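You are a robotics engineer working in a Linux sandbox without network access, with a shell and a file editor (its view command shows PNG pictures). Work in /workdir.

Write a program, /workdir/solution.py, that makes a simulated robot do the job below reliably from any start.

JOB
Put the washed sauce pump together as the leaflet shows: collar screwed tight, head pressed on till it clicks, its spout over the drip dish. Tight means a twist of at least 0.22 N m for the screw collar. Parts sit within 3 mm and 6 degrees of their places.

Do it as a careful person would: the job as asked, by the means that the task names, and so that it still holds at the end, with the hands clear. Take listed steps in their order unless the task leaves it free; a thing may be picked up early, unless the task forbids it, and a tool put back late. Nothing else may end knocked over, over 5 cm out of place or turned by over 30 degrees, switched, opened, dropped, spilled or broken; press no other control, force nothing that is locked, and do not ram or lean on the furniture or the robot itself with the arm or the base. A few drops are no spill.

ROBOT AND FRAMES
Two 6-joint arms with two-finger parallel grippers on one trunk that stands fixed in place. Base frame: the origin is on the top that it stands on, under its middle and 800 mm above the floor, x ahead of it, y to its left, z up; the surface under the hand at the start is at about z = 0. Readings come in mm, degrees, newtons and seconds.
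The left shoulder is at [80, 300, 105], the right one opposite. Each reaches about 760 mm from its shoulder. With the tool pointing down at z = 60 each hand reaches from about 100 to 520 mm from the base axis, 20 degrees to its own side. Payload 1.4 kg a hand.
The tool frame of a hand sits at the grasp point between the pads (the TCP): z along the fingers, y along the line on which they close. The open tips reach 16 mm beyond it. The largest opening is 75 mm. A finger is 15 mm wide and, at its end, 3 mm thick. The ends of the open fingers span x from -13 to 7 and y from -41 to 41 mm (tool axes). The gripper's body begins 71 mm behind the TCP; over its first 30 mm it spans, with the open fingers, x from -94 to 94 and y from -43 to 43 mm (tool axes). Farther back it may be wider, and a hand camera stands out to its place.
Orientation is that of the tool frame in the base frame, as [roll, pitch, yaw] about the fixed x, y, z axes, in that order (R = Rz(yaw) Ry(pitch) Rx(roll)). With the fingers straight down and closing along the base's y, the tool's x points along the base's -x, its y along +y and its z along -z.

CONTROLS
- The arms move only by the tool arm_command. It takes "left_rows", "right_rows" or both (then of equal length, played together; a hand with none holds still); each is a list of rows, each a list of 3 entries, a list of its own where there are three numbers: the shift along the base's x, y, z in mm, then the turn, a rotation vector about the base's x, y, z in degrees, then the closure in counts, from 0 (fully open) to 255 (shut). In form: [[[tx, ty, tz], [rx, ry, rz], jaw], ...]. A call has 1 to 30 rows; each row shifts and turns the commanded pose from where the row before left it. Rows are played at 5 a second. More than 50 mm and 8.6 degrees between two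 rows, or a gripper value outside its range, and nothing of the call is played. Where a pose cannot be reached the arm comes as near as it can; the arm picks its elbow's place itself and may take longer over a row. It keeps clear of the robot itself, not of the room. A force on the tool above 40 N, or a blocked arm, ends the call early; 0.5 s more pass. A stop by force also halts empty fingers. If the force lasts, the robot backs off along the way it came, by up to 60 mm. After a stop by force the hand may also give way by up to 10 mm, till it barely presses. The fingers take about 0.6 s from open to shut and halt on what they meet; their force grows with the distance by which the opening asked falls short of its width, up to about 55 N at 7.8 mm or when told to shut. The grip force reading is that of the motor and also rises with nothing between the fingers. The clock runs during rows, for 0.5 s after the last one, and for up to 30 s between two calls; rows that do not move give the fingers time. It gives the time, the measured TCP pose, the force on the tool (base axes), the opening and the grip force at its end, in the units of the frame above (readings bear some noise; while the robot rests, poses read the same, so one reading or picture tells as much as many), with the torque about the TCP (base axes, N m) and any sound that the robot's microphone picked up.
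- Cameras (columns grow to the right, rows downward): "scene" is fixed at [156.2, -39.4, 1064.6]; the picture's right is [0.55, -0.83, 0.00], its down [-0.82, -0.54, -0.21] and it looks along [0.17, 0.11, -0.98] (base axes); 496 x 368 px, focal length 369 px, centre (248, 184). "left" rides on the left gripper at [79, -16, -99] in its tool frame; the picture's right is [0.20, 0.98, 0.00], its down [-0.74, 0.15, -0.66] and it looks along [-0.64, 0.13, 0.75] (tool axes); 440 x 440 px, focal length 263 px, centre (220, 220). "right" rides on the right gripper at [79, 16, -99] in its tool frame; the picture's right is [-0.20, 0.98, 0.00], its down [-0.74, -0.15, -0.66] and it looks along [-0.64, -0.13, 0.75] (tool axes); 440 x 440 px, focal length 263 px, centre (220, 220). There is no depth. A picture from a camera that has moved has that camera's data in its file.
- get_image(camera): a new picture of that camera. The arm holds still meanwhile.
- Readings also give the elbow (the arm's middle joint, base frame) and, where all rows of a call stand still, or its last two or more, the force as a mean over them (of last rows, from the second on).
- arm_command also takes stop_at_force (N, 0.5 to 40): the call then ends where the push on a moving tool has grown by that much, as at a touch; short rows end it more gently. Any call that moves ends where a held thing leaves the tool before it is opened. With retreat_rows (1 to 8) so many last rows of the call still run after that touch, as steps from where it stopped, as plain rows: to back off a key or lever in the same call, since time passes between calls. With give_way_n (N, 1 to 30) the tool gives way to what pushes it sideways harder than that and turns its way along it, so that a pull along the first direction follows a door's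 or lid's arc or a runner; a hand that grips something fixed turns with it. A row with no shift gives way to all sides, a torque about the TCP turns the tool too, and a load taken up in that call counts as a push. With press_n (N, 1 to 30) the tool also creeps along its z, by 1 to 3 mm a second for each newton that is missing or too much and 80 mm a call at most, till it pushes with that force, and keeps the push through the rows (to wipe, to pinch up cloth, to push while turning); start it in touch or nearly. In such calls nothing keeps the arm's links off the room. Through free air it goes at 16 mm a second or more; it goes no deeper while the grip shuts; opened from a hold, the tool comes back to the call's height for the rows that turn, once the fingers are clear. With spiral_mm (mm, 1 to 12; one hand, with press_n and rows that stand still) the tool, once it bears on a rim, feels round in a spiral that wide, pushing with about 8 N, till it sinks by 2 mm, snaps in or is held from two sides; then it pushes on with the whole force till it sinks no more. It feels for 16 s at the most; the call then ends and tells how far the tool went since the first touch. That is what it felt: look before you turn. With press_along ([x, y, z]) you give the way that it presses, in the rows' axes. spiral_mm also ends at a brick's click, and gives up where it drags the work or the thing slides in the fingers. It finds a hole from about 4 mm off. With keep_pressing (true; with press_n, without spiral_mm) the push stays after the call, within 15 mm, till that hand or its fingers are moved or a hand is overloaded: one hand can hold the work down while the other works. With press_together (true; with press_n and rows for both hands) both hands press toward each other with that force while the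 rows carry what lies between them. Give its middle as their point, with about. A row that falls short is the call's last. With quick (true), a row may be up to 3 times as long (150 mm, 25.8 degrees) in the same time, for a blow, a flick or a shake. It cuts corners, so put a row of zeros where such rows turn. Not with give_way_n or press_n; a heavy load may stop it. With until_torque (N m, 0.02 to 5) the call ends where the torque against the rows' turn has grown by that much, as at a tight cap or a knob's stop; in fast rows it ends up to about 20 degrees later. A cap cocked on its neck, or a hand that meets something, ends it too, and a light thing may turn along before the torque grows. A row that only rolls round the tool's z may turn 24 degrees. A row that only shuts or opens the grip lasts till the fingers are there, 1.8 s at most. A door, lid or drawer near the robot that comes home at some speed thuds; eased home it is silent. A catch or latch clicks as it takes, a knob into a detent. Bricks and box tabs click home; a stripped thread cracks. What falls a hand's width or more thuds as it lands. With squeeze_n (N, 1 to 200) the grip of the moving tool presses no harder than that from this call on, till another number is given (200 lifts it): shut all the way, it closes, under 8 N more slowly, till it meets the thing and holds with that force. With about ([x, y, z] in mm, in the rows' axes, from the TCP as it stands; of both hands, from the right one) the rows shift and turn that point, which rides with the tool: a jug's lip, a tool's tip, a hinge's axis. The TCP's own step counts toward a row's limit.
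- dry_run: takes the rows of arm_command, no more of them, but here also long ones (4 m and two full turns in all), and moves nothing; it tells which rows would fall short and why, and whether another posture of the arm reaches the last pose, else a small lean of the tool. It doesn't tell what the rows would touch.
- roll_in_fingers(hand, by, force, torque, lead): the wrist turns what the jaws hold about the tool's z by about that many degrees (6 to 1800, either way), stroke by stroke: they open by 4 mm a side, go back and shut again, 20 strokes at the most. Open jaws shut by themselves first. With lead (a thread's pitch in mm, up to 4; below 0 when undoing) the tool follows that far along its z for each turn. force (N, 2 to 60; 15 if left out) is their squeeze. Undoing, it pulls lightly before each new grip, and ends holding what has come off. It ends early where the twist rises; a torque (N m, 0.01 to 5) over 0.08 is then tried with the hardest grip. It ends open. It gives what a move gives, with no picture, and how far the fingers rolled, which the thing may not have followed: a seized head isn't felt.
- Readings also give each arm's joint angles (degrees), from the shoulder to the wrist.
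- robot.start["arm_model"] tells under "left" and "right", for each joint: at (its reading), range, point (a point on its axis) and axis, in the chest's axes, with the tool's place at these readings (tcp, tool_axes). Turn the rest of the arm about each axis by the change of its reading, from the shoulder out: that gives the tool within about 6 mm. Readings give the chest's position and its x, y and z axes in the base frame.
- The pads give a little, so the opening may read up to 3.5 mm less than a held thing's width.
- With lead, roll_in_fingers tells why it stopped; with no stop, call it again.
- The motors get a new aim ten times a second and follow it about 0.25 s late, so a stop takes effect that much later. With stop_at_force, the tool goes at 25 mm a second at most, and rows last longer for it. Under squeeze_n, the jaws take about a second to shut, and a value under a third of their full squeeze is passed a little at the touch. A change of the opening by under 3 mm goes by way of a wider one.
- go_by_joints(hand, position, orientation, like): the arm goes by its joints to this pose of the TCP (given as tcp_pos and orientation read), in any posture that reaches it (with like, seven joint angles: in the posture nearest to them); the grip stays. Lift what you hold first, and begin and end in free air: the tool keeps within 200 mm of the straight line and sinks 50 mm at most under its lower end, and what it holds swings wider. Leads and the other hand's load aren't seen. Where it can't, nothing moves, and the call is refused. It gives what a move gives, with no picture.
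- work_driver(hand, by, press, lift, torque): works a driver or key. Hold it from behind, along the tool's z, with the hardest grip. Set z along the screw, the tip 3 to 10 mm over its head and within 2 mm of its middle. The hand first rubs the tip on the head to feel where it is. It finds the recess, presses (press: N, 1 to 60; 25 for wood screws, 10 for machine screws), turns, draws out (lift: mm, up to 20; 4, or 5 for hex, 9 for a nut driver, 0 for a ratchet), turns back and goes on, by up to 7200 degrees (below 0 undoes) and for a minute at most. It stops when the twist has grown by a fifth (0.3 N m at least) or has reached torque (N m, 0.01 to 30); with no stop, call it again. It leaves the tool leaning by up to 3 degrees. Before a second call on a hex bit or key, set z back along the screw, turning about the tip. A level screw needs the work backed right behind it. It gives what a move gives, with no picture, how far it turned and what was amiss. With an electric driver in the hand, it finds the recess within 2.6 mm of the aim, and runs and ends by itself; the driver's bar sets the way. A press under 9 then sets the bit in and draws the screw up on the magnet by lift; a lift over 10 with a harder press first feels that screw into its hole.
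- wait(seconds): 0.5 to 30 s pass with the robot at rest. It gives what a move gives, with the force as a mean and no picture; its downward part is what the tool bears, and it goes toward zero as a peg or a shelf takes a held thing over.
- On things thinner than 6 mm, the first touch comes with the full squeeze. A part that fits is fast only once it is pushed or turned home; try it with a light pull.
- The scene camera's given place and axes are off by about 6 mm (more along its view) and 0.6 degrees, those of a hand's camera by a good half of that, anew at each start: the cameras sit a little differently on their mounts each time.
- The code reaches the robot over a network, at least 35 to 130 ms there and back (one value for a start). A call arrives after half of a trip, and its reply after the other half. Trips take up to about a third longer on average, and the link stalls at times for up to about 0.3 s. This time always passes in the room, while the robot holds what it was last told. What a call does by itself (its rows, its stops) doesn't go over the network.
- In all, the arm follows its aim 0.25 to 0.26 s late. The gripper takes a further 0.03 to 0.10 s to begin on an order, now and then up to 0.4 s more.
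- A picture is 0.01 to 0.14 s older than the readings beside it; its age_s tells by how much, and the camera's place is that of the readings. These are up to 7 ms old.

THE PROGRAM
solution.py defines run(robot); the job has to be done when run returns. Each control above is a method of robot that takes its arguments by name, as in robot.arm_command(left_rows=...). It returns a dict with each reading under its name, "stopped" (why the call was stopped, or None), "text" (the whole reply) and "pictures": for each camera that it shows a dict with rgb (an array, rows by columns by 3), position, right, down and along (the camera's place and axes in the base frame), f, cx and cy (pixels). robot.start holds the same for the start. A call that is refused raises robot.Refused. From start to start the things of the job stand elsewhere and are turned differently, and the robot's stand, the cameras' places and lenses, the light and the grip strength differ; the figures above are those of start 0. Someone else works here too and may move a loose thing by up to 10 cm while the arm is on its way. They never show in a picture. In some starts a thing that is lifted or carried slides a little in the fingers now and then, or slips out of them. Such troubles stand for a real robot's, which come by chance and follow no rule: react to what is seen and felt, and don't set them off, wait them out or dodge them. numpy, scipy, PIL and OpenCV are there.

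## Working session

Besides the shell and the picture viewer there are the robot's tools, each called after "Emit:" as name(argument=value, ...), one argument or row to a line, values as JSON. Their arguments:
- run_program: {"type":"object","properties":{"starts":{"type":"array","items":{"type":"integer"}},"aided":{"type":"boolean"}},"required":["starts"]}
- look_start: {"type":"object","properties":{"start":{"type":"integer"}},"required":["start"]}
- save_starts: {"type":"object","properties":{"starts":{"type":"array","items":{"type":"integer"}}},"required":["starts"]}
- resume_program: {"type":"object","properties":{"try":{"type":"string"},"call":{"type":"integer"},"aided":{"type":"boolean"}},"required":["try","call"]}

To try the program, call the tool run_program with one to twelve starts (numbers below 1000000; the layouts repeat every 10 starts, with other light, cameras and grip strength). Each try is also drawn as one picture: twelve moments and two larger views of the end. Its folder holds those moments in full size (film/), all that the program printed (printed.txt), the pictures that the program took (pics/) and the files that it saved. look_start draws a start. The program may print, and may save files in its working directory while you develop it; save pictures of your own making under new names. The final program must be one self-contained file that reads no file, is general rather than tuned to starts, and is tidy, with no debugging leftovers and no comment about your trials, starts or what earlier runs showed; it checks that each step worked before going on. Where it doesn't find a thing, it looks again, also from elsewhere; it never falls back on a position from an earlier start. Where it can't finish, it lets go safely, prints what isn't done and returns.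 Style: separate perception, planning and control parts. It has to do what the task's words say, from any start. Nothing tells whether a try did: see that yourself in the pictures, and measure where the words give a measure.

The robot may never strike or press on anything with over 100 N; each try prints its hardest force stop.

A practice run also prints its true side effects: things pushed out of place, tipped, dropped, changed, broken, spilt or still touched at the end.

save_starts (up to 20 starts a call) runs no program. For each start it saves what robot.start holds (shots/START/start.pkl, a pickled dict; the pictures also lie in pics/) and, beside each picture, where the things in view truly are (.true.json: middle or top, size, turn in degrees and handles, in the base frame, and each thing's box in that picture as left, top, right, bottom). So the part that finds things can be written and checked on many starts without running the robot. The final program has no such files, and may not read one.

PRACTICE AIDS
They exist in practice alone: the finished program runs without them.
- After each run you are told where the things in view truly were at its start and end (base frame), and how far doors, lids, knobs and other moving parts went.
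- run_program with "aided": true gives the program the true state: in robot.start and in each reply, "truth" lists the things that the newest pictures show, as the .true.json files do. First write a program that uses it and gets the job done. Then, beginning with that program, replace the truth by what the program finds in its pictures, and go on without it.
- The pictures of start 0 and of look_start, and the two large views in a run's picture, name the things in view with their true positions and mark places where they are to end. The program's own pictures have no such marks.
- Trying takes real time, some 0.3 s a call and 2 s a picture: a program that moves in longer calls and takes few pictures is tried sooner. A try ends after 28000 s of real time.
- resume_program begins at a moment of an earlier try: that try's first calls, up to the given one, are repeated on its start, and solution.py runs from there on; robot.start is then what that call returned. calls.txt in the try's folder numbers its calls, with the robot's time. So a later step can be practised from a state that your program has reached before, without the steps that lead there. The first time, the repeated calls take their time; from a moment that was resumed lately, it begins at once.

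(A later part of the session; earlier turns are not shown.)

```bash
cd /workdir/dev; cat src/10_base.py src/20_shapes.py
```

```text
"""Puts the sauce pump together: dish, lid, barrel, ball, spring, piston, collar, head.

Lengths are in mm and angles in radians, unless a name or a comment says degrees.
"""
import copy
from dataclasses import dataclass
from functools import cached_property, lru_cache

import cv2
import numpy as np
from scipy.sparse.csgraph import dijkstra
from scipy.spatial import ConvexHull
from scipy.spatial.distance import cdist
from scipy.spatial.transform import Rotation

cv2.setNumThreads(1)
rad, norm = np.radians, np.linalg.norm
UP = np.array([0.0, 0.0, 1.0])
HANDS = ("left", "right")


class Trouble(Exception):
    """A step did not work out."""


# =====================================================================================
# Geometry
# =====================================================================================

def spin(axis, angle):
    """Rotation matrices about the x (0), y (1) or z (2) axis."""
    angle = np.asarray(angle, float)
    i, j = (axis + 1) % 3, (axis + 2) % 3
    R = np.zeros(angle.shape + (3, 3))
    R[..., axis, axis] = 1
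    R[..., i, i] = R[..., j, j] = np.cos(angle)
    R[..., j, i] = np.sin(angle)
    R[..., i, j] = -R[..., j, i]
    return R


def exp(vector):
    return Rotation.from_rotvec(vector).as_matrix()


def log(R):
    return Rotation.from_matrix(R).as_rotvec()


def unit(v):
    return v / np.maximum(norm(v, axis=-1, keepdims=True), 1e-9)


def skew(v):
    return np.array([[0, -v[2], v[1]], [v[2], 0, -v[0]], [-v[1], v[0], 0]])


def wrap(angle, period=2 * np.pi):
    return (angle + period / 2) % period - period / 2


def swing(a, b):
    """The shortest rotation that takes direction a to direction b."""
    axis = np.cross(a, b)
    return exp(unit(axis) * np.arctan2(norm(axis), a @ b))


class Pose:
    """A rigid motion, or an array of them."""

    def __init__(self, p=(0, 0, 0), R=np.eye(3)):
        self.p, self.R = np.asarray(p, float), np.asarray(R, float)

    def __matmul__(self, other):
        return Pose(self.p + (self.R @ other.p[..., None])[..., 0], self.R @ other.R)

    def __getitem__(self, i):
        return Pose(self.p[i], self.R[i])

    def __call__(self, points):
        points = np.asarray(points, float)
        return points @ np.swapaxes(self.R, -1, -2) + (self.p[..., None, :] if points.ndim > 1 else self.p)

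    def local(self, points):
        return (points - self.p) @ self.R

    def inv(self):
        back = np.swapaxes(self.R, -1, -2)
        return Pose(-(back @ self.p[..., None])[..., 0], back)

    def moved(self, shift):
        return Pose(self.p + shift, self.R)

    def nudged(self, twist):
        return Pose(self.p + twist[:3], exp(twist[3:]) @ self.R)

    def twist_from(self, other):
        return np.r_[self.p - other.p, log(self.R @ other.R.T)]

    @property
    def axis(self):
        return self.R[..., 2]

    @property
    def yaw(self):
        return np.arctan2(self.R[1, 0], self.R[0, 0])


def standing(x, y, z, yaw=0.0):
    return Pose((x, y, z), spin(2, yaw))


def carry_twist(arm):
    """Turns a twist about one point into the same twist about a point `arm` away."""
    A = np.eye(6)
    A[:3, 3:] = -skew(arm)
    return A


def spread(shift, turn_degrees):
    """Covariance of a pose, from standard deviations along and about the axes."""
    return np.diag(np.r_[np.ones(3) * shift, np.ones(3) * rad(turn_degrees)] ** 2)


# =====================================================================================
# The arms: joints count from an upright upper arm, right-handed about z, y, y, y, z, x
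# =====================================================================================

ARM_BASE = {"left": np.array([60.0, 300, 105]), "right": np.array([60.0, -300, 105])}
JOINT_AXES = (2, 1, 1, 1, 2, 0)
LINKS = np.array([[20, 0, 0], [0, 0, 264], [245, 0, 60], [74, 0, 0], [0, 0, 0], [166.25, 0, -44]])
JOINT_LOW = rad([-148, -88, -66, -88, -88, -118])
JOINT_HIGH = rad([148, 118, 85, 88, 88, 118])
FULL_OPENING = 75.0


def camera_mount(hand):
    side = 1 if hand == "left" else -1
    right, along = unit(np.array([[0.203 * side, 0.979, 0], [-0.642, 0.133 * side, 0.755]]))
    down = unit(np.cross(along, right))
    return Pose((79, -16 * side, -99), np.c_[np.cross(down, along), down, along])


MOUNT = {hand: camera_mount(hand) for hand in HANDS}


def chain(hand, q, links=LINKS):
    """The joints' points and axes, and the pose of the tool."""
    q = np.asarray(q)
    p, R = np.broadcast_to(ARM_BASE[hand], q.shape[:-1] + (3,)), np.eye(3)
    points, axes = [], []
    for j, axis in enumerate(JOINT_AXES):
        R = R @ spin(axis, q[..., j])
        points.append(p)
        axes.append(R[..., axis])
        p = p + R @ links[j]
    return np.stack(points, -2), np.stack(axes, -2), Pose(p, R @ spin(1, np.pi / 2))


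def forward(hand, q):
    return chain(hand, q)[2]


def inverse(hand, tool):
    """Joint angles for tool poses, and their room to the nearest limit (below 0: out of reach)."""
    wrist = tool.p - tool.R @ np.array([-LINKS[5, 2], 0, LINKS[5, 0]]) - ARM_BASE[hand]
    turn = np.arctan2(wrist[..., 1], wrist[..., 0])
    M = spin(2, -turn) @ tool.R @ spin(1, -np.pi / 2)
    pitch = np.arctan2(-M[..., 2, 0], M[..., 0, 0])
    out = np.hypot(wrist[..., 0], wrist[..., 1]) - LINKS[0, 0] - LINKS[3, 0] * np.cos(pitch)
    up = wrist[..., 2] + LINKS[3, 0] * np.sin(pitch)
    upper, fore = LINKS[1, 2], norm(LINKS[2])
    bend = np.arccos(np.clip((out ** 2 + up ** 2 - upper ** 2 - fore ** 2) / (2 * upper * fore), -1, 1))
    shoulder = np.arctan2(out, up) - np.arctan2(fore * np.sin(bend), upper + fore * np.cos(bend))
    elbow = bend - np.arctan2(LINKS[2, 0], LINKS[2, 2])
    q = np.stack([turn, shoulder, elbow, pitch - shoulder - elbow, np.arcsin(np.clip(M[..., 1, 0], -1, 1)),
                  np.arctan2(-M[..., 1, 2], M[..., 1, 1])], -1)
    return q, np.minimum(q - JOINT_LOW, JOINT_HIGH - q).min(-1)


def gravity_torques(points, axes, tool):
    """What the arm's own weight asks of each joint, in N m."""
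    centres = np.array([(points[1] + points[2]) / 2, (points[2] + points[3]) / 2, (points[3] + points[4]) / 2,
                        points[4], points[4] + 75 * tool.axis])
    weights = np.array([14.4, 9.6, 4.6, 3.9, 6.9])
    moments = [weights[max(j - 1, 0):] @ (centres[max(j - 1, 0):] - points[j]) for j in range(6)]
    return (np.cross(moments, -UP) * axes).sum(1) / 1000


def tool_axes(heading, lean):
    """Fingers down, the camera behind them as seen along `heading`; a lean below 0 lowers the camera."""
    return spin(2, heading) @ spin(1, np.pi + np.asarray(lean))


def read_joints(reply, hand):
    """Joint angles from the tool's pose, which is read more finely than they are."""
    R = Rotation.from_euler("xyz", reply[hand + "_orientation"], degrees=True).as_matrix()
    return inverse(hand, Pose(reply[hand + "_tcp_pos"], R))[0]



# =====================================================================================
# Models of the things: edges that show in pictures, and solids that hide and collide
# =====================================================================================

class Block:
    """The convex solid around some corners."""

    def __init__(self, corners):
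        planes = np.unique(ConvexHull(corners).equations.round(6), axis=0)
        self.normals, self.offsets = planes[:, :3], planes[:, 3]
        corners = np.array(corners, float)
        self.cloud = np.unique((corners[:, None] + corners).reshape(-1, 3) / 2, axis=0)

    def distance(self, points):
        return (points @ self.normals.T + self.offsets).max(-1)

    def crossing(self, points, rays, margin):
        """Where rays from the points enter and leave the solid, in ray lengths."""
        rate = rays @ self.normals.T
        rate = np.where(np.abs(rate) < 1e-9, 1e-9, rate)
        t = (margin - points @ self.normals.T - self.offsets) / rate
        return np.where(rate < 0, t, -np.inf).max(-1), np.where(rate > 0, t, np.inf).min(-1)


class Drum:
    """An upright cylinder."""

    def __init__(self, radius, low, high, at):
        self.radius, self.low, self.high, self.at = radius, low, high, np.asarray(at, float)
        rim = radius * spin(2, rad(np.arange(0, 360, 60)))[:, :, 0] + (*at, 0)
        self.cloud = np.vstack([rim + z * UP for z in np.linspace(low, high, 2 + int((high - low) / 30))])

    def distance(self, points):
        side = norm(points[..., :2] - self.at, axis=-1) - self.radius
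        end = np.maximum(self.low - points[..., 2], points[..., 2] - self.high)
        return np.where((side > 0) & (end > 0), np.hypot(side, end), np.maximum(side, end))

    def crossing(self, points, rays, margin):
        rays = np.where(np.abs(rays) < 1e-9, 1e-9, rays)
        out = points[:, :2] - self.at
        a, b = (rays[:, :2] ** 2).sum(1), (out * rays[:, :2]).sum(1)
        root = np.sqrt(np.maximum(b * b - a * ((out ** 2).sum(1) - (self.radius + margin) ** 2), 0))
        ends = (np.array([[self.low - margin], [self.high + margin]]) - points[:, 2]) / rays[:, 2]
        return np.maximum((-b - root) / a, ends.min(0)), np.minimum((root - b) / a, ends.max(0))


class Shape:
    """A thing in its own frame, whose origin is the middle of its underside."""

    def __init__(self):
        self.edges, self.tubes, self.domes, self.solids = [], [], [], []

    def line(self, a, b, step=3.0):
        a, b = np.array(a, float), np.array(b, float)
        count = max(2, round(norm(b - a) / step))
        self.edges.append((a + np.outer((np.arange(count) + 0.5) / count, b - a), np.tile(unit(b - a), (count, 1))))
        return self

    def rectangle(self, width, depth, z, at=(0, 0), trim=0.0, step=4.0):
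        (x, y), w, d = at, width / 2, depth / 2
        for s in (1, -1):
            self.line((x - w + trim, y + s * d, z), (x + w - trim, y + s * d, z), step)
            self.line((x + s * w, y - d + trim, z), (x + s * w, y + d - trim, z), step)
        return self

    def ring(self, radius, z, at=(0, 0)):
        turns = spin(2, np.linspace(0, 2 * np.pi, int(np.clip(2.4 * radius, 16, 48)), endpoint=False))
        self.edges.append((radius * turns[:, :, 0] + (*at, z), turns[:, :, 1]))
        return self

    def tube(self, a, b, radius):
        self.tubes.append((np.array(a, float), np.array(b, float), radius))
        return self

    def dome(self, z, radius, half_height):
        self.domes.append((z * UP, np.array([radius, radius, half_height])))
        return self

    def box(self, width, depth, low, high, at=(0, 0)):
        self.solids.append(Block([(at[0] + x * width / 2, at[1] + y * depth / 2, z)
                                  for x in (1, -1) for y in (1, -1) for z in (low, high)]))
        return self

    def drum(self, radius, low, high, at=(0, 0)):
        self.solids.append(Drum(radius, low, high, at))
        return self

    def column(self, radius, low, high):
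        return self.drum(radius, low, high).tube(low * UP, high * UP, radius)

    def outline(self, eye):
        """Points on the edges as seen from `eye`, their directions, and the edge each belongs to."""
        edges = list(self.edges)
        for a, b, radius in self.tubes:
            along = unit(b - a)
            out = eye - a - along * ((eye - a) @ along)
            near = min(radius / norm(out), 0.999)
            side = np.cross(along, unit(out)) * np.sqrt(1 - near ** 2)
            count = max(2, int(norm(b - a) / 2.5))
            core = a + np.outer((np.arange(count) + 0.5) / count, b - a) + radius * near * unit(out)
            edges += [(core + s * radius * side, np.tile(along, (count, 1))) for s in (1, -1)]
        for centre, radii in self.domes:
            out = (eye - centre) / radii
            near = min(1 / norm(out), 0.999)
            turns = swing(UP, unit(out)) @ spin(2, np.linspace(0, 2 * np.pi, int(16 + radii[0]), endpoint=False))
            edges.append((centre + radii * (near * unit(out) + np.sqrt(1 - near ** 2) * turns[:, :, 0]),
                          unit(radii * turns[:, :, 1])))
        owner = np.repeat(np.arange(len(edges)), [len(points) for points, _ in edges])
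        return np.vstack([e[0] for e in edges]), np.vstack([e[1] for e in edges]), owner

    def hides(self, points, eye, margin):
        hidden = np.zeros(len(points), bool)
        for solid in self.solids:
            enter, leave = solid.crossing(points, eye - points, margin)
            hidden |= (leave > np.maximum(enter, 0)) & (enter < 1)
        return hidden

    def distance(self, points):
        return np.min([solid.distance(points) for solid in self.solids], 0)

    @cached_property
    def cloud(self):
        return np.vstack([solid.cloud for solid in self.solids])

    @cached_property
    def middle(self):
        return (self.cloud.min(0) + self.cloud.max(0)) / 2

    @cached_property
    def extent(self):
        return norm(self.cloud - self.middle, axis=1).max()


CLOTH_Z, BOARD_Z, BOARD_SIZE = 48.0, 54.0, 250.0
PAN_AT, PAN_TOP, POCKET_AT, PLATE_TOP = (0, 32.0), 100.0, (0, -52.4), 14.5
LABEL = np.array([(-40.2, -14, 42.3), (40.2, -14, 42.3), (40.2, -14, 80), (-40.2, -14, 80)])
LID_PLATE, NECK_TOP = 12.7, 29.0
BARREL_LENGTH, FLANGE = 88.0, 3.0


def board_shape():
    shape = Shape().rectangle(BOARD_SIZE, BOARD_SIZE, 6, step=7).box(BOARD_SIZE, BOARD_SIZE, 0, 6)
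    shape.rectangle(41, 41, 36, (92, 85)).ring(14.2, 36, (92, 85)).box(41, 41, 6, 36, (92, 85))
    return shape.drum(6, 6, 12, (35, -25)).drum(7, 6, 9, (90, -25)).drum(5, 6, 18, (-98, -22)) \
        .box(8, 22, 6, 20, (-60, -22))


def stand_shape():
    shape = Shape().rectangle(111.7, 92, PAN_TOP, PAN_AT, 3).rectangle(103.9, 84.2, PAN_TOP, PAN_AT, 2)
    shape.box(111.7, 92, 0, PAN_TOP, PAN_AT).box(124, 167, 0, PLATE_TOP)
    shape.rectangle(124, 167, PLATE_TOP, trim=8, step=6).rectangle(72, 50, PLATE_TOP, POCKET_AT, 3)
    for a, b in zip(LABEL, np.roll(LABEL, 1, 0)):
        shape.line(a, b)
    for x in (-55.4, 55.4):
        for y in (-45.5, 45.5):
            shape.line((x, PAN_AT[1] + y, PLATE_TOP), (x, PAN_AT[1] + y, PAN_TOP), 6)
    return shape


def dish_shape():
    shape = Shape().box(62, 42, 0, 17.5)
    for s in (1, -1):
        shape.tube((-26, 23.1 * s, 19), (26, 23.1 * s, 19), 1.15).tube((33.15 * s, -16, 19), (33.15 * s, 16, 19), 1.15)
    return shape


SHAPES = {
    "board": board_shape(),
    "stand": stand_shape(),
    "dish": dish_shape(),
    "lid": Shape().rectangle(116, 96, LID_PLATE).box(116, 96, LID_PLATE - 3, LID_PLATE).box(102, 82, 0, LID_PLATE)
    .ring(19.4, NECK_TOP).ring(13.8, NECK_TOP).column(19.4, LID_PLATE, NECK_TOP),
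    "barrel": Shape().ring(18.65, BARREL_LENGTH).ring(10.15, BARREL_LENGTH)
    .drum(18.65, BARREL_LENGTH - FLANGE, BARREL_LENGTH).drum(12, 0, 8).column(13.65, 8, BARREL_LENGTH - FLANGE),
    "ball": Shape().dome(7, 6.9, 6.9).drum(4.9, 2.1, 11.9),
    "spring": Shape().ring(9, 39).ring(9, 1).column(9.05, 0, 39),
    "piston": Shape().ring(4.7, 74.5).column(5, 13, 74.5).column(9.5, 0, 13).ring(9.5, 13).ring(9.5, 0),
    "collar": Shape().ring(26.15, 19.6).ring(5.7, 19.6).ring(26.15, 0).column(26.15, 0, 19.6),
    "head": Shape().dome(27, 19.6, 6.5).drum(17, 24.5, 29.5).drum(9, 0, 25).tube((0, -22, 20), (0, -68, 20), 3.55)
    .box(4.8, 76, 17.6, 22.4, (0, -45)),
}

LYING = {name: Pose((-length / 2, 0, height), spin(1, rad(90 - slope))) for name, length, height, slope in
         (("barrel", 88, 13.4, 3.4), ("spring", 40, 9.2, 0), ("piston", 75, 10.3, -4.1))}


def finger_outline(gap):
    """The edges of both fingers, in the tool's frame."""
    corners = np.array([(-53, 1.7, -42), (-10.4, 0, 13.7), (7.3, 0, 18.6), (6.3, 2.9, 14.6), (7.3, 6.7, -11.5),
                        (8.4, 23.5, -55)]) + (0, gap / 2, 0)
    shape = Shape()
    for side in (1, -1):
        ends = corners[0 if gap > 40 else 2:] * (1, side, 1)
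        for a, b in zip(ends, ends[1:]):
            shape.line(a + 0.15 * (b - a), a + 0.85 * (b - a), 2.0)
    return shape


@lru_cache(maxsize=None)
def gripper_shape(gap):
    """The bulk of the gripper and its camera, in the tool's frame."""
    shape = Shape().box(110, gap + 50, -100, -56, (-40, 0)).drum(36, -210, -100, (-44, 0))
    levels = [(18, 5, 7.3, 1), (14, -10.4, 7.3, 3), (-11.5, -30, 7.5, 6.7), (-56, -63, 8.4, 23.5)]
    for side in (1, -1):
        for piece in (levels[:3], levels[2:]):
            shape.solids.append(Block([(x, side * (gap / 2 + y), z) for z, far, near, thick in piece
                                       for x in (far, near) for y in (0, thick)]))
    return shape
```

```bash
cd /workdir/dev; cat src/30_picture.py src/40_belief.py
```

```text
# =====================================================================================
# Perception: edges in pictures
# =====================================================================================

def sample(image, pixels):
    """The image's values at pixel positions of shape (a, b, 2)."""
    return cv2.remap(image, np.ascontiguousarray(pixels, np.float32), None, cv2.INTER_LINEAR)


def doubled(normals):
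    """Directions with their angle doubled, so that both senses of an edge count the same."""
    return np.stack([normals[..., 0] ** 2 - normals[..., 1] ** 2, 2 * normals[..., 0] * normals[..., 1]], -1)


@dataclass
class Shot:
    """A picture as it came, with the arms' readings at the time."""
    camera: str
    data: dict
    joints: dict
    gaps: dict


class Picture:
    """A camera's picture, with what is needed to find edges in it."""

    def __init__(self, camera, data):
        self.camera, self.rgb, self.f = camera, data["rgb"], data["f"]
        self.centre = np.array([data["cx"], data["cy"]]) - 0.5
        tone = cv2.GaussianBlur((self.rgb.astype(np.float32) / 255) ** 0.6 * 255, (0, 0), 0.7)
        self.gx, self.gy = (cv2.Sobel(tone, cv2.CV_32F, *d, scale=1 / 8) for d in ((1, 0), (0, 1)))
        xx, yy, xy = (self.gx ** 2).mean(-1), (self.gy ** 2).mean(-1), (self.gx * self.gy).mean(-1)
        strength = np.sqrt((xx + yy + np.hypot(xx - yy, 2 * xy)) / 2)
        self.faint = float(np.clip(2.2 * np.percentile(strength, 20), 1.2, 4.0))
        angle = np.arctan2(2 * xy, xx - yy) / 2
        across = np.dstack([np.cos(angle), np.sin(angle)])
        grid = np.indices(strength.shape)[::-1].transpose(1, 2, 0)
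        crest = (strength >= sample(strength, grid + across)) & (strength > sample(strength, grid - across))
        weight = crest * strength ** 2 / (strength ** 2 + (1.6 * self.faint) ** 2)
        self.crests = (doubled(across) * weight[..., None]).astype(np.float32)
        self.fields = {}

    def field(self, blur):
        """Thin edges as doubled directions, smeared so that a clear edge peaks at about 1."""
        if blur not in self.fields:
            self.fields[blur] = cv2.GaussianBlur(self.crests, (0, 0), blur) * np.float32(2.4 * blur)
        return self.fields[blur]

    def project(self, local):
        """Pixels of points in the camera's frame."""
        return local[..., :2] / np.maximum(local[..., 2:], 1) * self.f + self.centre

    def inside(self, local, border=3):
        height, width = self.rgb.shape[:2]
        pixels = self.project(local)
        return (local[..., 2] > 25) & (pixels > border).all(-1) & (pixels < (width - border, height - border)).all(-1)

    def normals(self, local, tangents):
        along = unit(self.project(local + 0.1 * tangents) - self.project(local))
        return np.stack([-along[..., 1], along[..., 0]], -1)

    def nearest_edges(self, pixels, normals, reach):
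        """How far along each normal the best edge lies, and whether there is one."""
        steps = np.arange(-reach - 0.5, reach + 0.6, 0.5)
        track = pixels[:, None] + normals[:, None] * steps[:, None]
        gx, gy = sample(self.gx, track), sample(self.gy, track)
        nx, ny = normals[:, :1, None], normals[:, 1:, None]
        across, along = np.sqrt(((gx * nx + gy * ny) ** 2).mean(-1)), np.sqrt(((gy * nx - gx * ny) ** 2).mean(-1))
        before, here, after = across[:, :-2], across[:, 1:-1], across[:, 2:]
        peak = (here >= before) & (here > after) & (here > self.faint) & (here > 1.8 * along[:, 1:-1])
        merit = peak * np.sqrt(np.minimum(here, 12)) * np.exp(-0.5 * (steps[1:-1] / (0.6 * reach)) ** 2)
        best = np.arange(len(pixels)), merit.argmax(1)
        bend = np.minimum(before[best] - 2 * here[best] + after[best], -1e-6)
        found = merit[best] > 0
        return found * (steps[1:-1][best[1]] + 0.25 * (before[best] - after[best]) / bend), found


@dataclass
class Match:
    """How a thing lies in a picture, as a twist from where it was expected."""
    twist: np.ndarray
    information: np.ndarray
    pull: np.ndarray
    support: float
    pinned: float
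    count: int


class Outline:
    """The edge points of a thing that a camera should see."""

    def __init__(self, picture, camera, shape, pose, blockers):
        self.picture, self.camera, self.pose = picture, camera, pose
        eye = pose.local(camera.p)
        points, tangents, edge = shape.outline(eye)
        local = camera.local(pose(points))
        way = np.cumsum(np.minimum(norm(np.diff(picture.project(local), axis=0, prepend=0), axis=1), 1.5))
        seen = (np.diff(way // 1.5, prepend=-1) > 0) & picture.inside(local) & ~shape.hides(points, eye, -0.4)
        for other, at, margin in blockers:
            if seen.any():
                seen[seen] = ~other.hides(at.local(pose(points[seen])), at.local(camera.p), margin)
        self.points, self.tangents, self.edge = points[seen], tangents[seen], edge[seen]

    def __len__(self):
        return len(self.points)

    def place(self, twist):
        """Pixels, normals and depths, and how the pixels move with a further twist."""
        pose = self.pose.nudged(twist)
        arm = self.points @ pose.R.T
        local = self.camera.local(arm + pose.p)
        normals = self.picture.normals(local, self.tangents @ pose.R.T @ self.camera.R)
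        depth = np.maximum(local[:, 2], 1)
        slope = np.concatenate([np.broadcast_to(np.eye(2), (len(arm), 2, 2)),
                                -local[:, :2, None] / depth[:, None, None]], 2)
        slope = slope @ self.camera.R.T * (self.picture.f / depth)[:, None, None]
        motion = np.concatenate([slope, np.cross(arm[:, None], slope)], 2)
        return self.picture.project(local), normals, depth, motion

    def search(self, root):
        """The twist, within a spread of root @ root.T, that lays the outline best on the picture's edges."""
        pixels, normals, _, motion = (a[::max(1, len(self) // 110)] for a in self.place(np.zeros(6)))
        motion = motion @ root
        _, sizes, modes = np.linalg.svd(np.einsum("ni,nij->nj", normals, motion) / np.sqrt(len(pixels)),
                                        full_matrices=False)
        modes, sizes = modes[sizes > 0.5], sizes[sizes > 0.5]
        if not len(sizes):
            return np.zeros(6)
        motion, wanted, random = motion @ modes.T, doubled(normals), np.random.default_rng(0)
        count = int(np.clip(12 * np.prod(np.maximum(sizes, 1)), 200, 4000))
        guesses = np.vstack([0 * sizes, 1.3 * random.standard_normal((count, len(sizes)))])
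        for blur, keep, step in ((2.5, 24, 1.5), (1.5, 10, 0.7), (0.9, 1, 0)):
            edges = sample(self.picture.field(blur), pixels[:, None] + (motion @ guesses.T).transpose(0, 2, 1))
            merit = np.einsum("nkc,nc->k", edges, wanted) / len(pixels) - 0.008 * (guesses ** 2).sum(1)
            best = guesses[np.argsort(-merit)[:keep]]
            jitter = random.standard_normal((25 * keep, len(sizes))) * np.minimum(step / sizes, 0.7)
            guesses = np.vstack([best, np.repeat(best, 25, 0) + jitter])
        return root @ modes.T @ best[0]

    def fit(self, covariance):
        """Lays the outline on the picture's edges, given the spread of where it may be."""
        values, vectors = np.linalg.eigh(covariance)
        root = vectors * np.sqrt(np.maximum(values, 1e-12))
        twist, sharing = self.search(root), np.bincount(self.edge)[self.edge]
        for reach in (3.0, 2.0, 1.5):
            pixels, normals, depth, motion = self.place(twist)
            J = np.einsum("ni,nij->nj", normals, motion)
            offset, found = self.picture.nearest_edges(pixels, normals, reach)
            wanted = offset + J @ twist
            trust = found / (0.5 ** 2 + np.minimum(sharing, 14) * (0.2 ** 2 + (0.15 * self.picture.f / depth) ** 2))
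            for _ in range(3):
                weight = trust / (1 + ((wanted - J @ twist) / (0.35 * reach)) ** 2)
                information, pull = J.T @ (J * weight[:, None]), J.T @ (weight * wanted)
                twist = root @ np.linalg.solve(np.eye(6) + root.T @ information @ root, root.T @ pull)
        good = found & (np.abs(wanted - J @ twist) < 0.9)
        pinned = np.linalg.eigvalsh(normals[good].T @ normals[good])[0]
        return Match(twist, information, pull, good.mean(), pinned, len(self))


# =====================================================================================
# Perception: one Kalman filter for the arms' errors, the cameras and the things
# =====================================================================================

OFFSET, SAG, WANDER, BASE, TIP = (slice(6 * i, 6 * i + 6) for i in range(5))
WANDER_SIZE = rad([0.15, 0.12, 0.12, 0.15, 0.15, 0.15])
ARM_DOUBT = np.r_[rad([1.6] * 6), rad([0.01, 0.15, 0.2, 0.5, 0.5, 0.5]), WANDER_SIZE,
                  [2.0] * 3, rad([0.2] * 3), [0.7] * 3, rad([0.2] * 3)]


class Belief:
    """A tree of frames with their joint uncertainty. A hand's frame is its true tool pose."""

    def __init__(self, joints, scene_camera):
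        self.joints, self.gaps = dict(joints), dict.fromkeys(HANDS, FULL_OPENING)
        self.value, self.slot, self.parent, self.P = {}, {}, {}, np.zeros((0, 0))
        for hand in HANDS:
            self.put(hand, np.zeros(len(ARM_DOUBT)), np.diag(ARM_DOUBT ** 2))
            self.put(hand + " camera", MOUNT[hand], spread(2.7, 0.3), hand)
        self.put("scene camera", scene_camera, spread((5, 5, 9), 0.5))

    def put(self, name, value, covariance, parent=None):
        """Sets a frame anew, relative to its parent."""
        if name not in self.slot:
            self.slot[name] = slice(len(self.P), len(self.P) + len(covariance))
            self.P = np.pad(self.P, (0, len(covariance)))
        slot = self.slot[name]
        self.P[slot], self.P[:, slot] = 0, 0
        self.P[slot, slot] = covariance
        self.value[name], self.parent[name] = value, parent

    def drop(self, name):
        self.value.pop(name, None)

    def things(self):
        return [name for name in SHAPES if name in self.value]

    def root(self, name):
        """The hand that carries a frame, else the thing that it rests on in the end."""
        return name if self.parent[name] is None else self.root(self.parent[name])

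    def tool(self, hand, q):
        """The true tool pose at these readings, and how it depends on the arm's errors."""
        errors = self.value[hand]
        load = gravity_torques(*chain(hand, q))
        points, axes, tool = chain(hand, q + errors[OFFSET] + errors[SAG] * load + errors[WANDER])
        by_joint = np.vstack([np.cross(axes, tool.p - points).T, axes.T])
        J = np.hstack([by_joint, by_joint * load, by_joint, carry_twist(tool.p - ARM_BASE[hand]),
                       np.kron(np.eye(2), tool.R)])
        return tool.nudged(J[:, BASE] @ errors[BASE] + J[:, TIP] @ errors[TIP]), J

    def frame(self, name):
        """A frame's pose, and its twist for a change of the state."""
        if name is None:
            return Pose(), np.zeros((6, len(self.P)))
        above, J = self.frame(self.parent[name])
        if name in HANDS:
            pose, J[:, self.slot[name]] = self.tool(name, self.joints[name])
            return pose, J
        pose = above @ self.value[name]
        J = carry_twist(pose.p - above.p) @ J
        J[:, self.slot[name]] += np.kron(np.eye(2), above.R)
        return pose, J

    def pose(self, name):
        return self.frame(name)[0]

    def relative(self, name, other):
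        """Both poses, and the twist of the first against the second for a change of the state."""
        (pose, J), (base, J_base) = self.frame(name), self.frame(other)
        return pose, base, J - carry_twist(pose.p - base.p) @ J_base

    def doubt(self, name, other, point=(0, 0, 0)):
        """The covariance of a point of one frame against another frame."""
        pose, _, J = self.relative(name, other)
        J = carry_twist(pose.R @ point) @ J
        return J @ self.P @ J.T

    def readings_for(self, hand, tool):
        """The joint readings at which the tool truly has this pose."""
        q = inverse(hand, tool)[0]
        for _ in range(4):
            q = inverse(hand, forward(hand, q).nudged(tool.twist_from(self.tool(hand, q)[0])))[0]
        return q

    def learn(self, J, information, pull):
        PJ = self.P @ J.T
        gain = PJ @ np.linalg.inv(np.eye(len(J)) + information @ J @ PJ)
        change = gain @ pull
        self.P -= gain @ information @ PJ.T
        self.P = (self.P + self.P.T) / 2
        for name, value in self.value.items():
            step = change[self.slot[name]]
            self.value[name] = value.nudged(step) if isinstance(value, Pose) else value + step

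    def measure(self, J, errors, deviations):
        weights = 1 / np.asarray(deviations, float) ** 2
        self.learn(np.atleast_2d(J), np.diag(weights), weights * errors)

    def loosen(self, name, covariance, point=(0, 0, 0)):
        """Allows for a thing having moved about one of its points."""
        A = carry_twist(-self.value[name].R @ point)
        self.P[self.slot[name], self.slot[name]] += A @ covariance @ A.T

    def attach(self, name, parent):
        """From now on the frame moves with that parent."""
        pose, above, J = self.relative(name, parent)
        F = np.eye(len(self.P))
        F[self.slot[name]] = np.kron(np.eye(2), above.R.T) @ J
        self.P = F @ self.P @ F.T
        self.value[name], self.parent[name] = above.inv() @ pose, parent

    def arm_moved(self, hand, q):
        """New readings: the part of the joints' error that wanders fades with the way gone."""
        way = np.abs(q - self.joints[hand])
        kept = np.exp(-way.max() / rad(60) - np.minimum(way / rad(6), 0.25))
        slots = np.arange(len(self.P))[self.slot[hand]][WANDER]
        self.value[hand][WANDER] *= kept
        self.P[slots] *= kept[:, None]
        self.P[:, slots] *= kept
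        self.P[slots, slots] += (1 - kept ** 2) * WANDER_SIZE ** 2
        self.joints[hand] = q

    def read(self, joints, gaps):
        for hand in HANDS:
            self.arm_moved(hand, joints[hand])
        self.gaps = dict(gaps)

    def blockers(self, camera, but=None):
        """All that can hide something from a camera, each with a margin for its doubt."""
        found = [(SHAPES[name], self.pose(name), -0.4) for name in self.things() if name != but]
        for hand in HANDS:
            found.append((gripper_shape(round(self.gaps[hand])), self.pose(hand), 1.0 if hand == camera else 5.0))
            if hand != camera:
                found += [(LINK_SHAPE, pose, 0.0) for pose in link_poses(hand, self.joints[hand])]
        return found

    def see_fingers(self, picture):
        hand = picture.camera
        tool, camera, J = self.relative(hand, hand + " camera")
        held = [(SHAPES[name], self.pose(name), 1.5) for name in self.things() if self.root(name) == hand]
        outline = Outline(picture, camera, finger_outline(self.gaps[hand]), tool, held)
        if len(outline) > 20:
            match = outline.fit(J @ self.P @ J.T)
            if match.support > 0.6:
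                self.learn(J, match.information / 2, match.pull / 2)

    def see(self, picture, name, upset=None):
        """Looks for a thing near where it is thought to be, or as far off as an `upset` may have put it.

        Gives the match, False if the thing is not there, and None if too little of it is in view to tell.
        """
        shape, (pose, camera, J) = SHAPES[name], self.relative(name, picture.camera + " camera")
        if not picture.inside(camera.local(pose(shape.middle)), -150):
            return None
        outline = Outline(picture, camera, shape, pose, self.blockers(picture.camera, name))
        if len(outline) < 12:
            return None
        match = outline.fit(J @ self.P @ J.T)
        if upset is not None and match.support < 0.85:
            upset_belief = copy.deepcopy(self)
            upset_belief.loosen(name, *upset)
            rival = outline.fit(J @ upset_belief.P @ J.T)
            if rival.support > max(match.support + 0.12, 0.62 + 1.5 / len(outline) ** 0.8) and rival.pinned > 2.5:
                match, self.P = rival, upset_belief.P
        if match.support < 0.5 + 1.5 / len(outline) ** 0.8:
            return False
        if match.pinned < 2.5:
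            return None
        self.learn(J, match.information, match.pull)
        return match

    def look(self, picture, upsets=None):
        """Updates from a picture: the big things first, the ones that may have been upset last."""
        upsets = upsets or {}
        def order(name):
            return name not in ("board", "stand", "lid"), name in upsets, -SHAPES[name].extent
        return {name: self.see(picture, name, upsets.get(name)) for name in sorted(self.things(), key=order)}


LINK_SHAPE = Shape().drum(48, -30, 280)


def link_poses(hand, q):
    """Frames along the upper arm and the forearm."""
    points = chain(hand, q)[0]
    return [Pose(a, swing(UP, unit(b - a))) for a, b in ((points[1], points[2]), (points[2], points[4]))]
```

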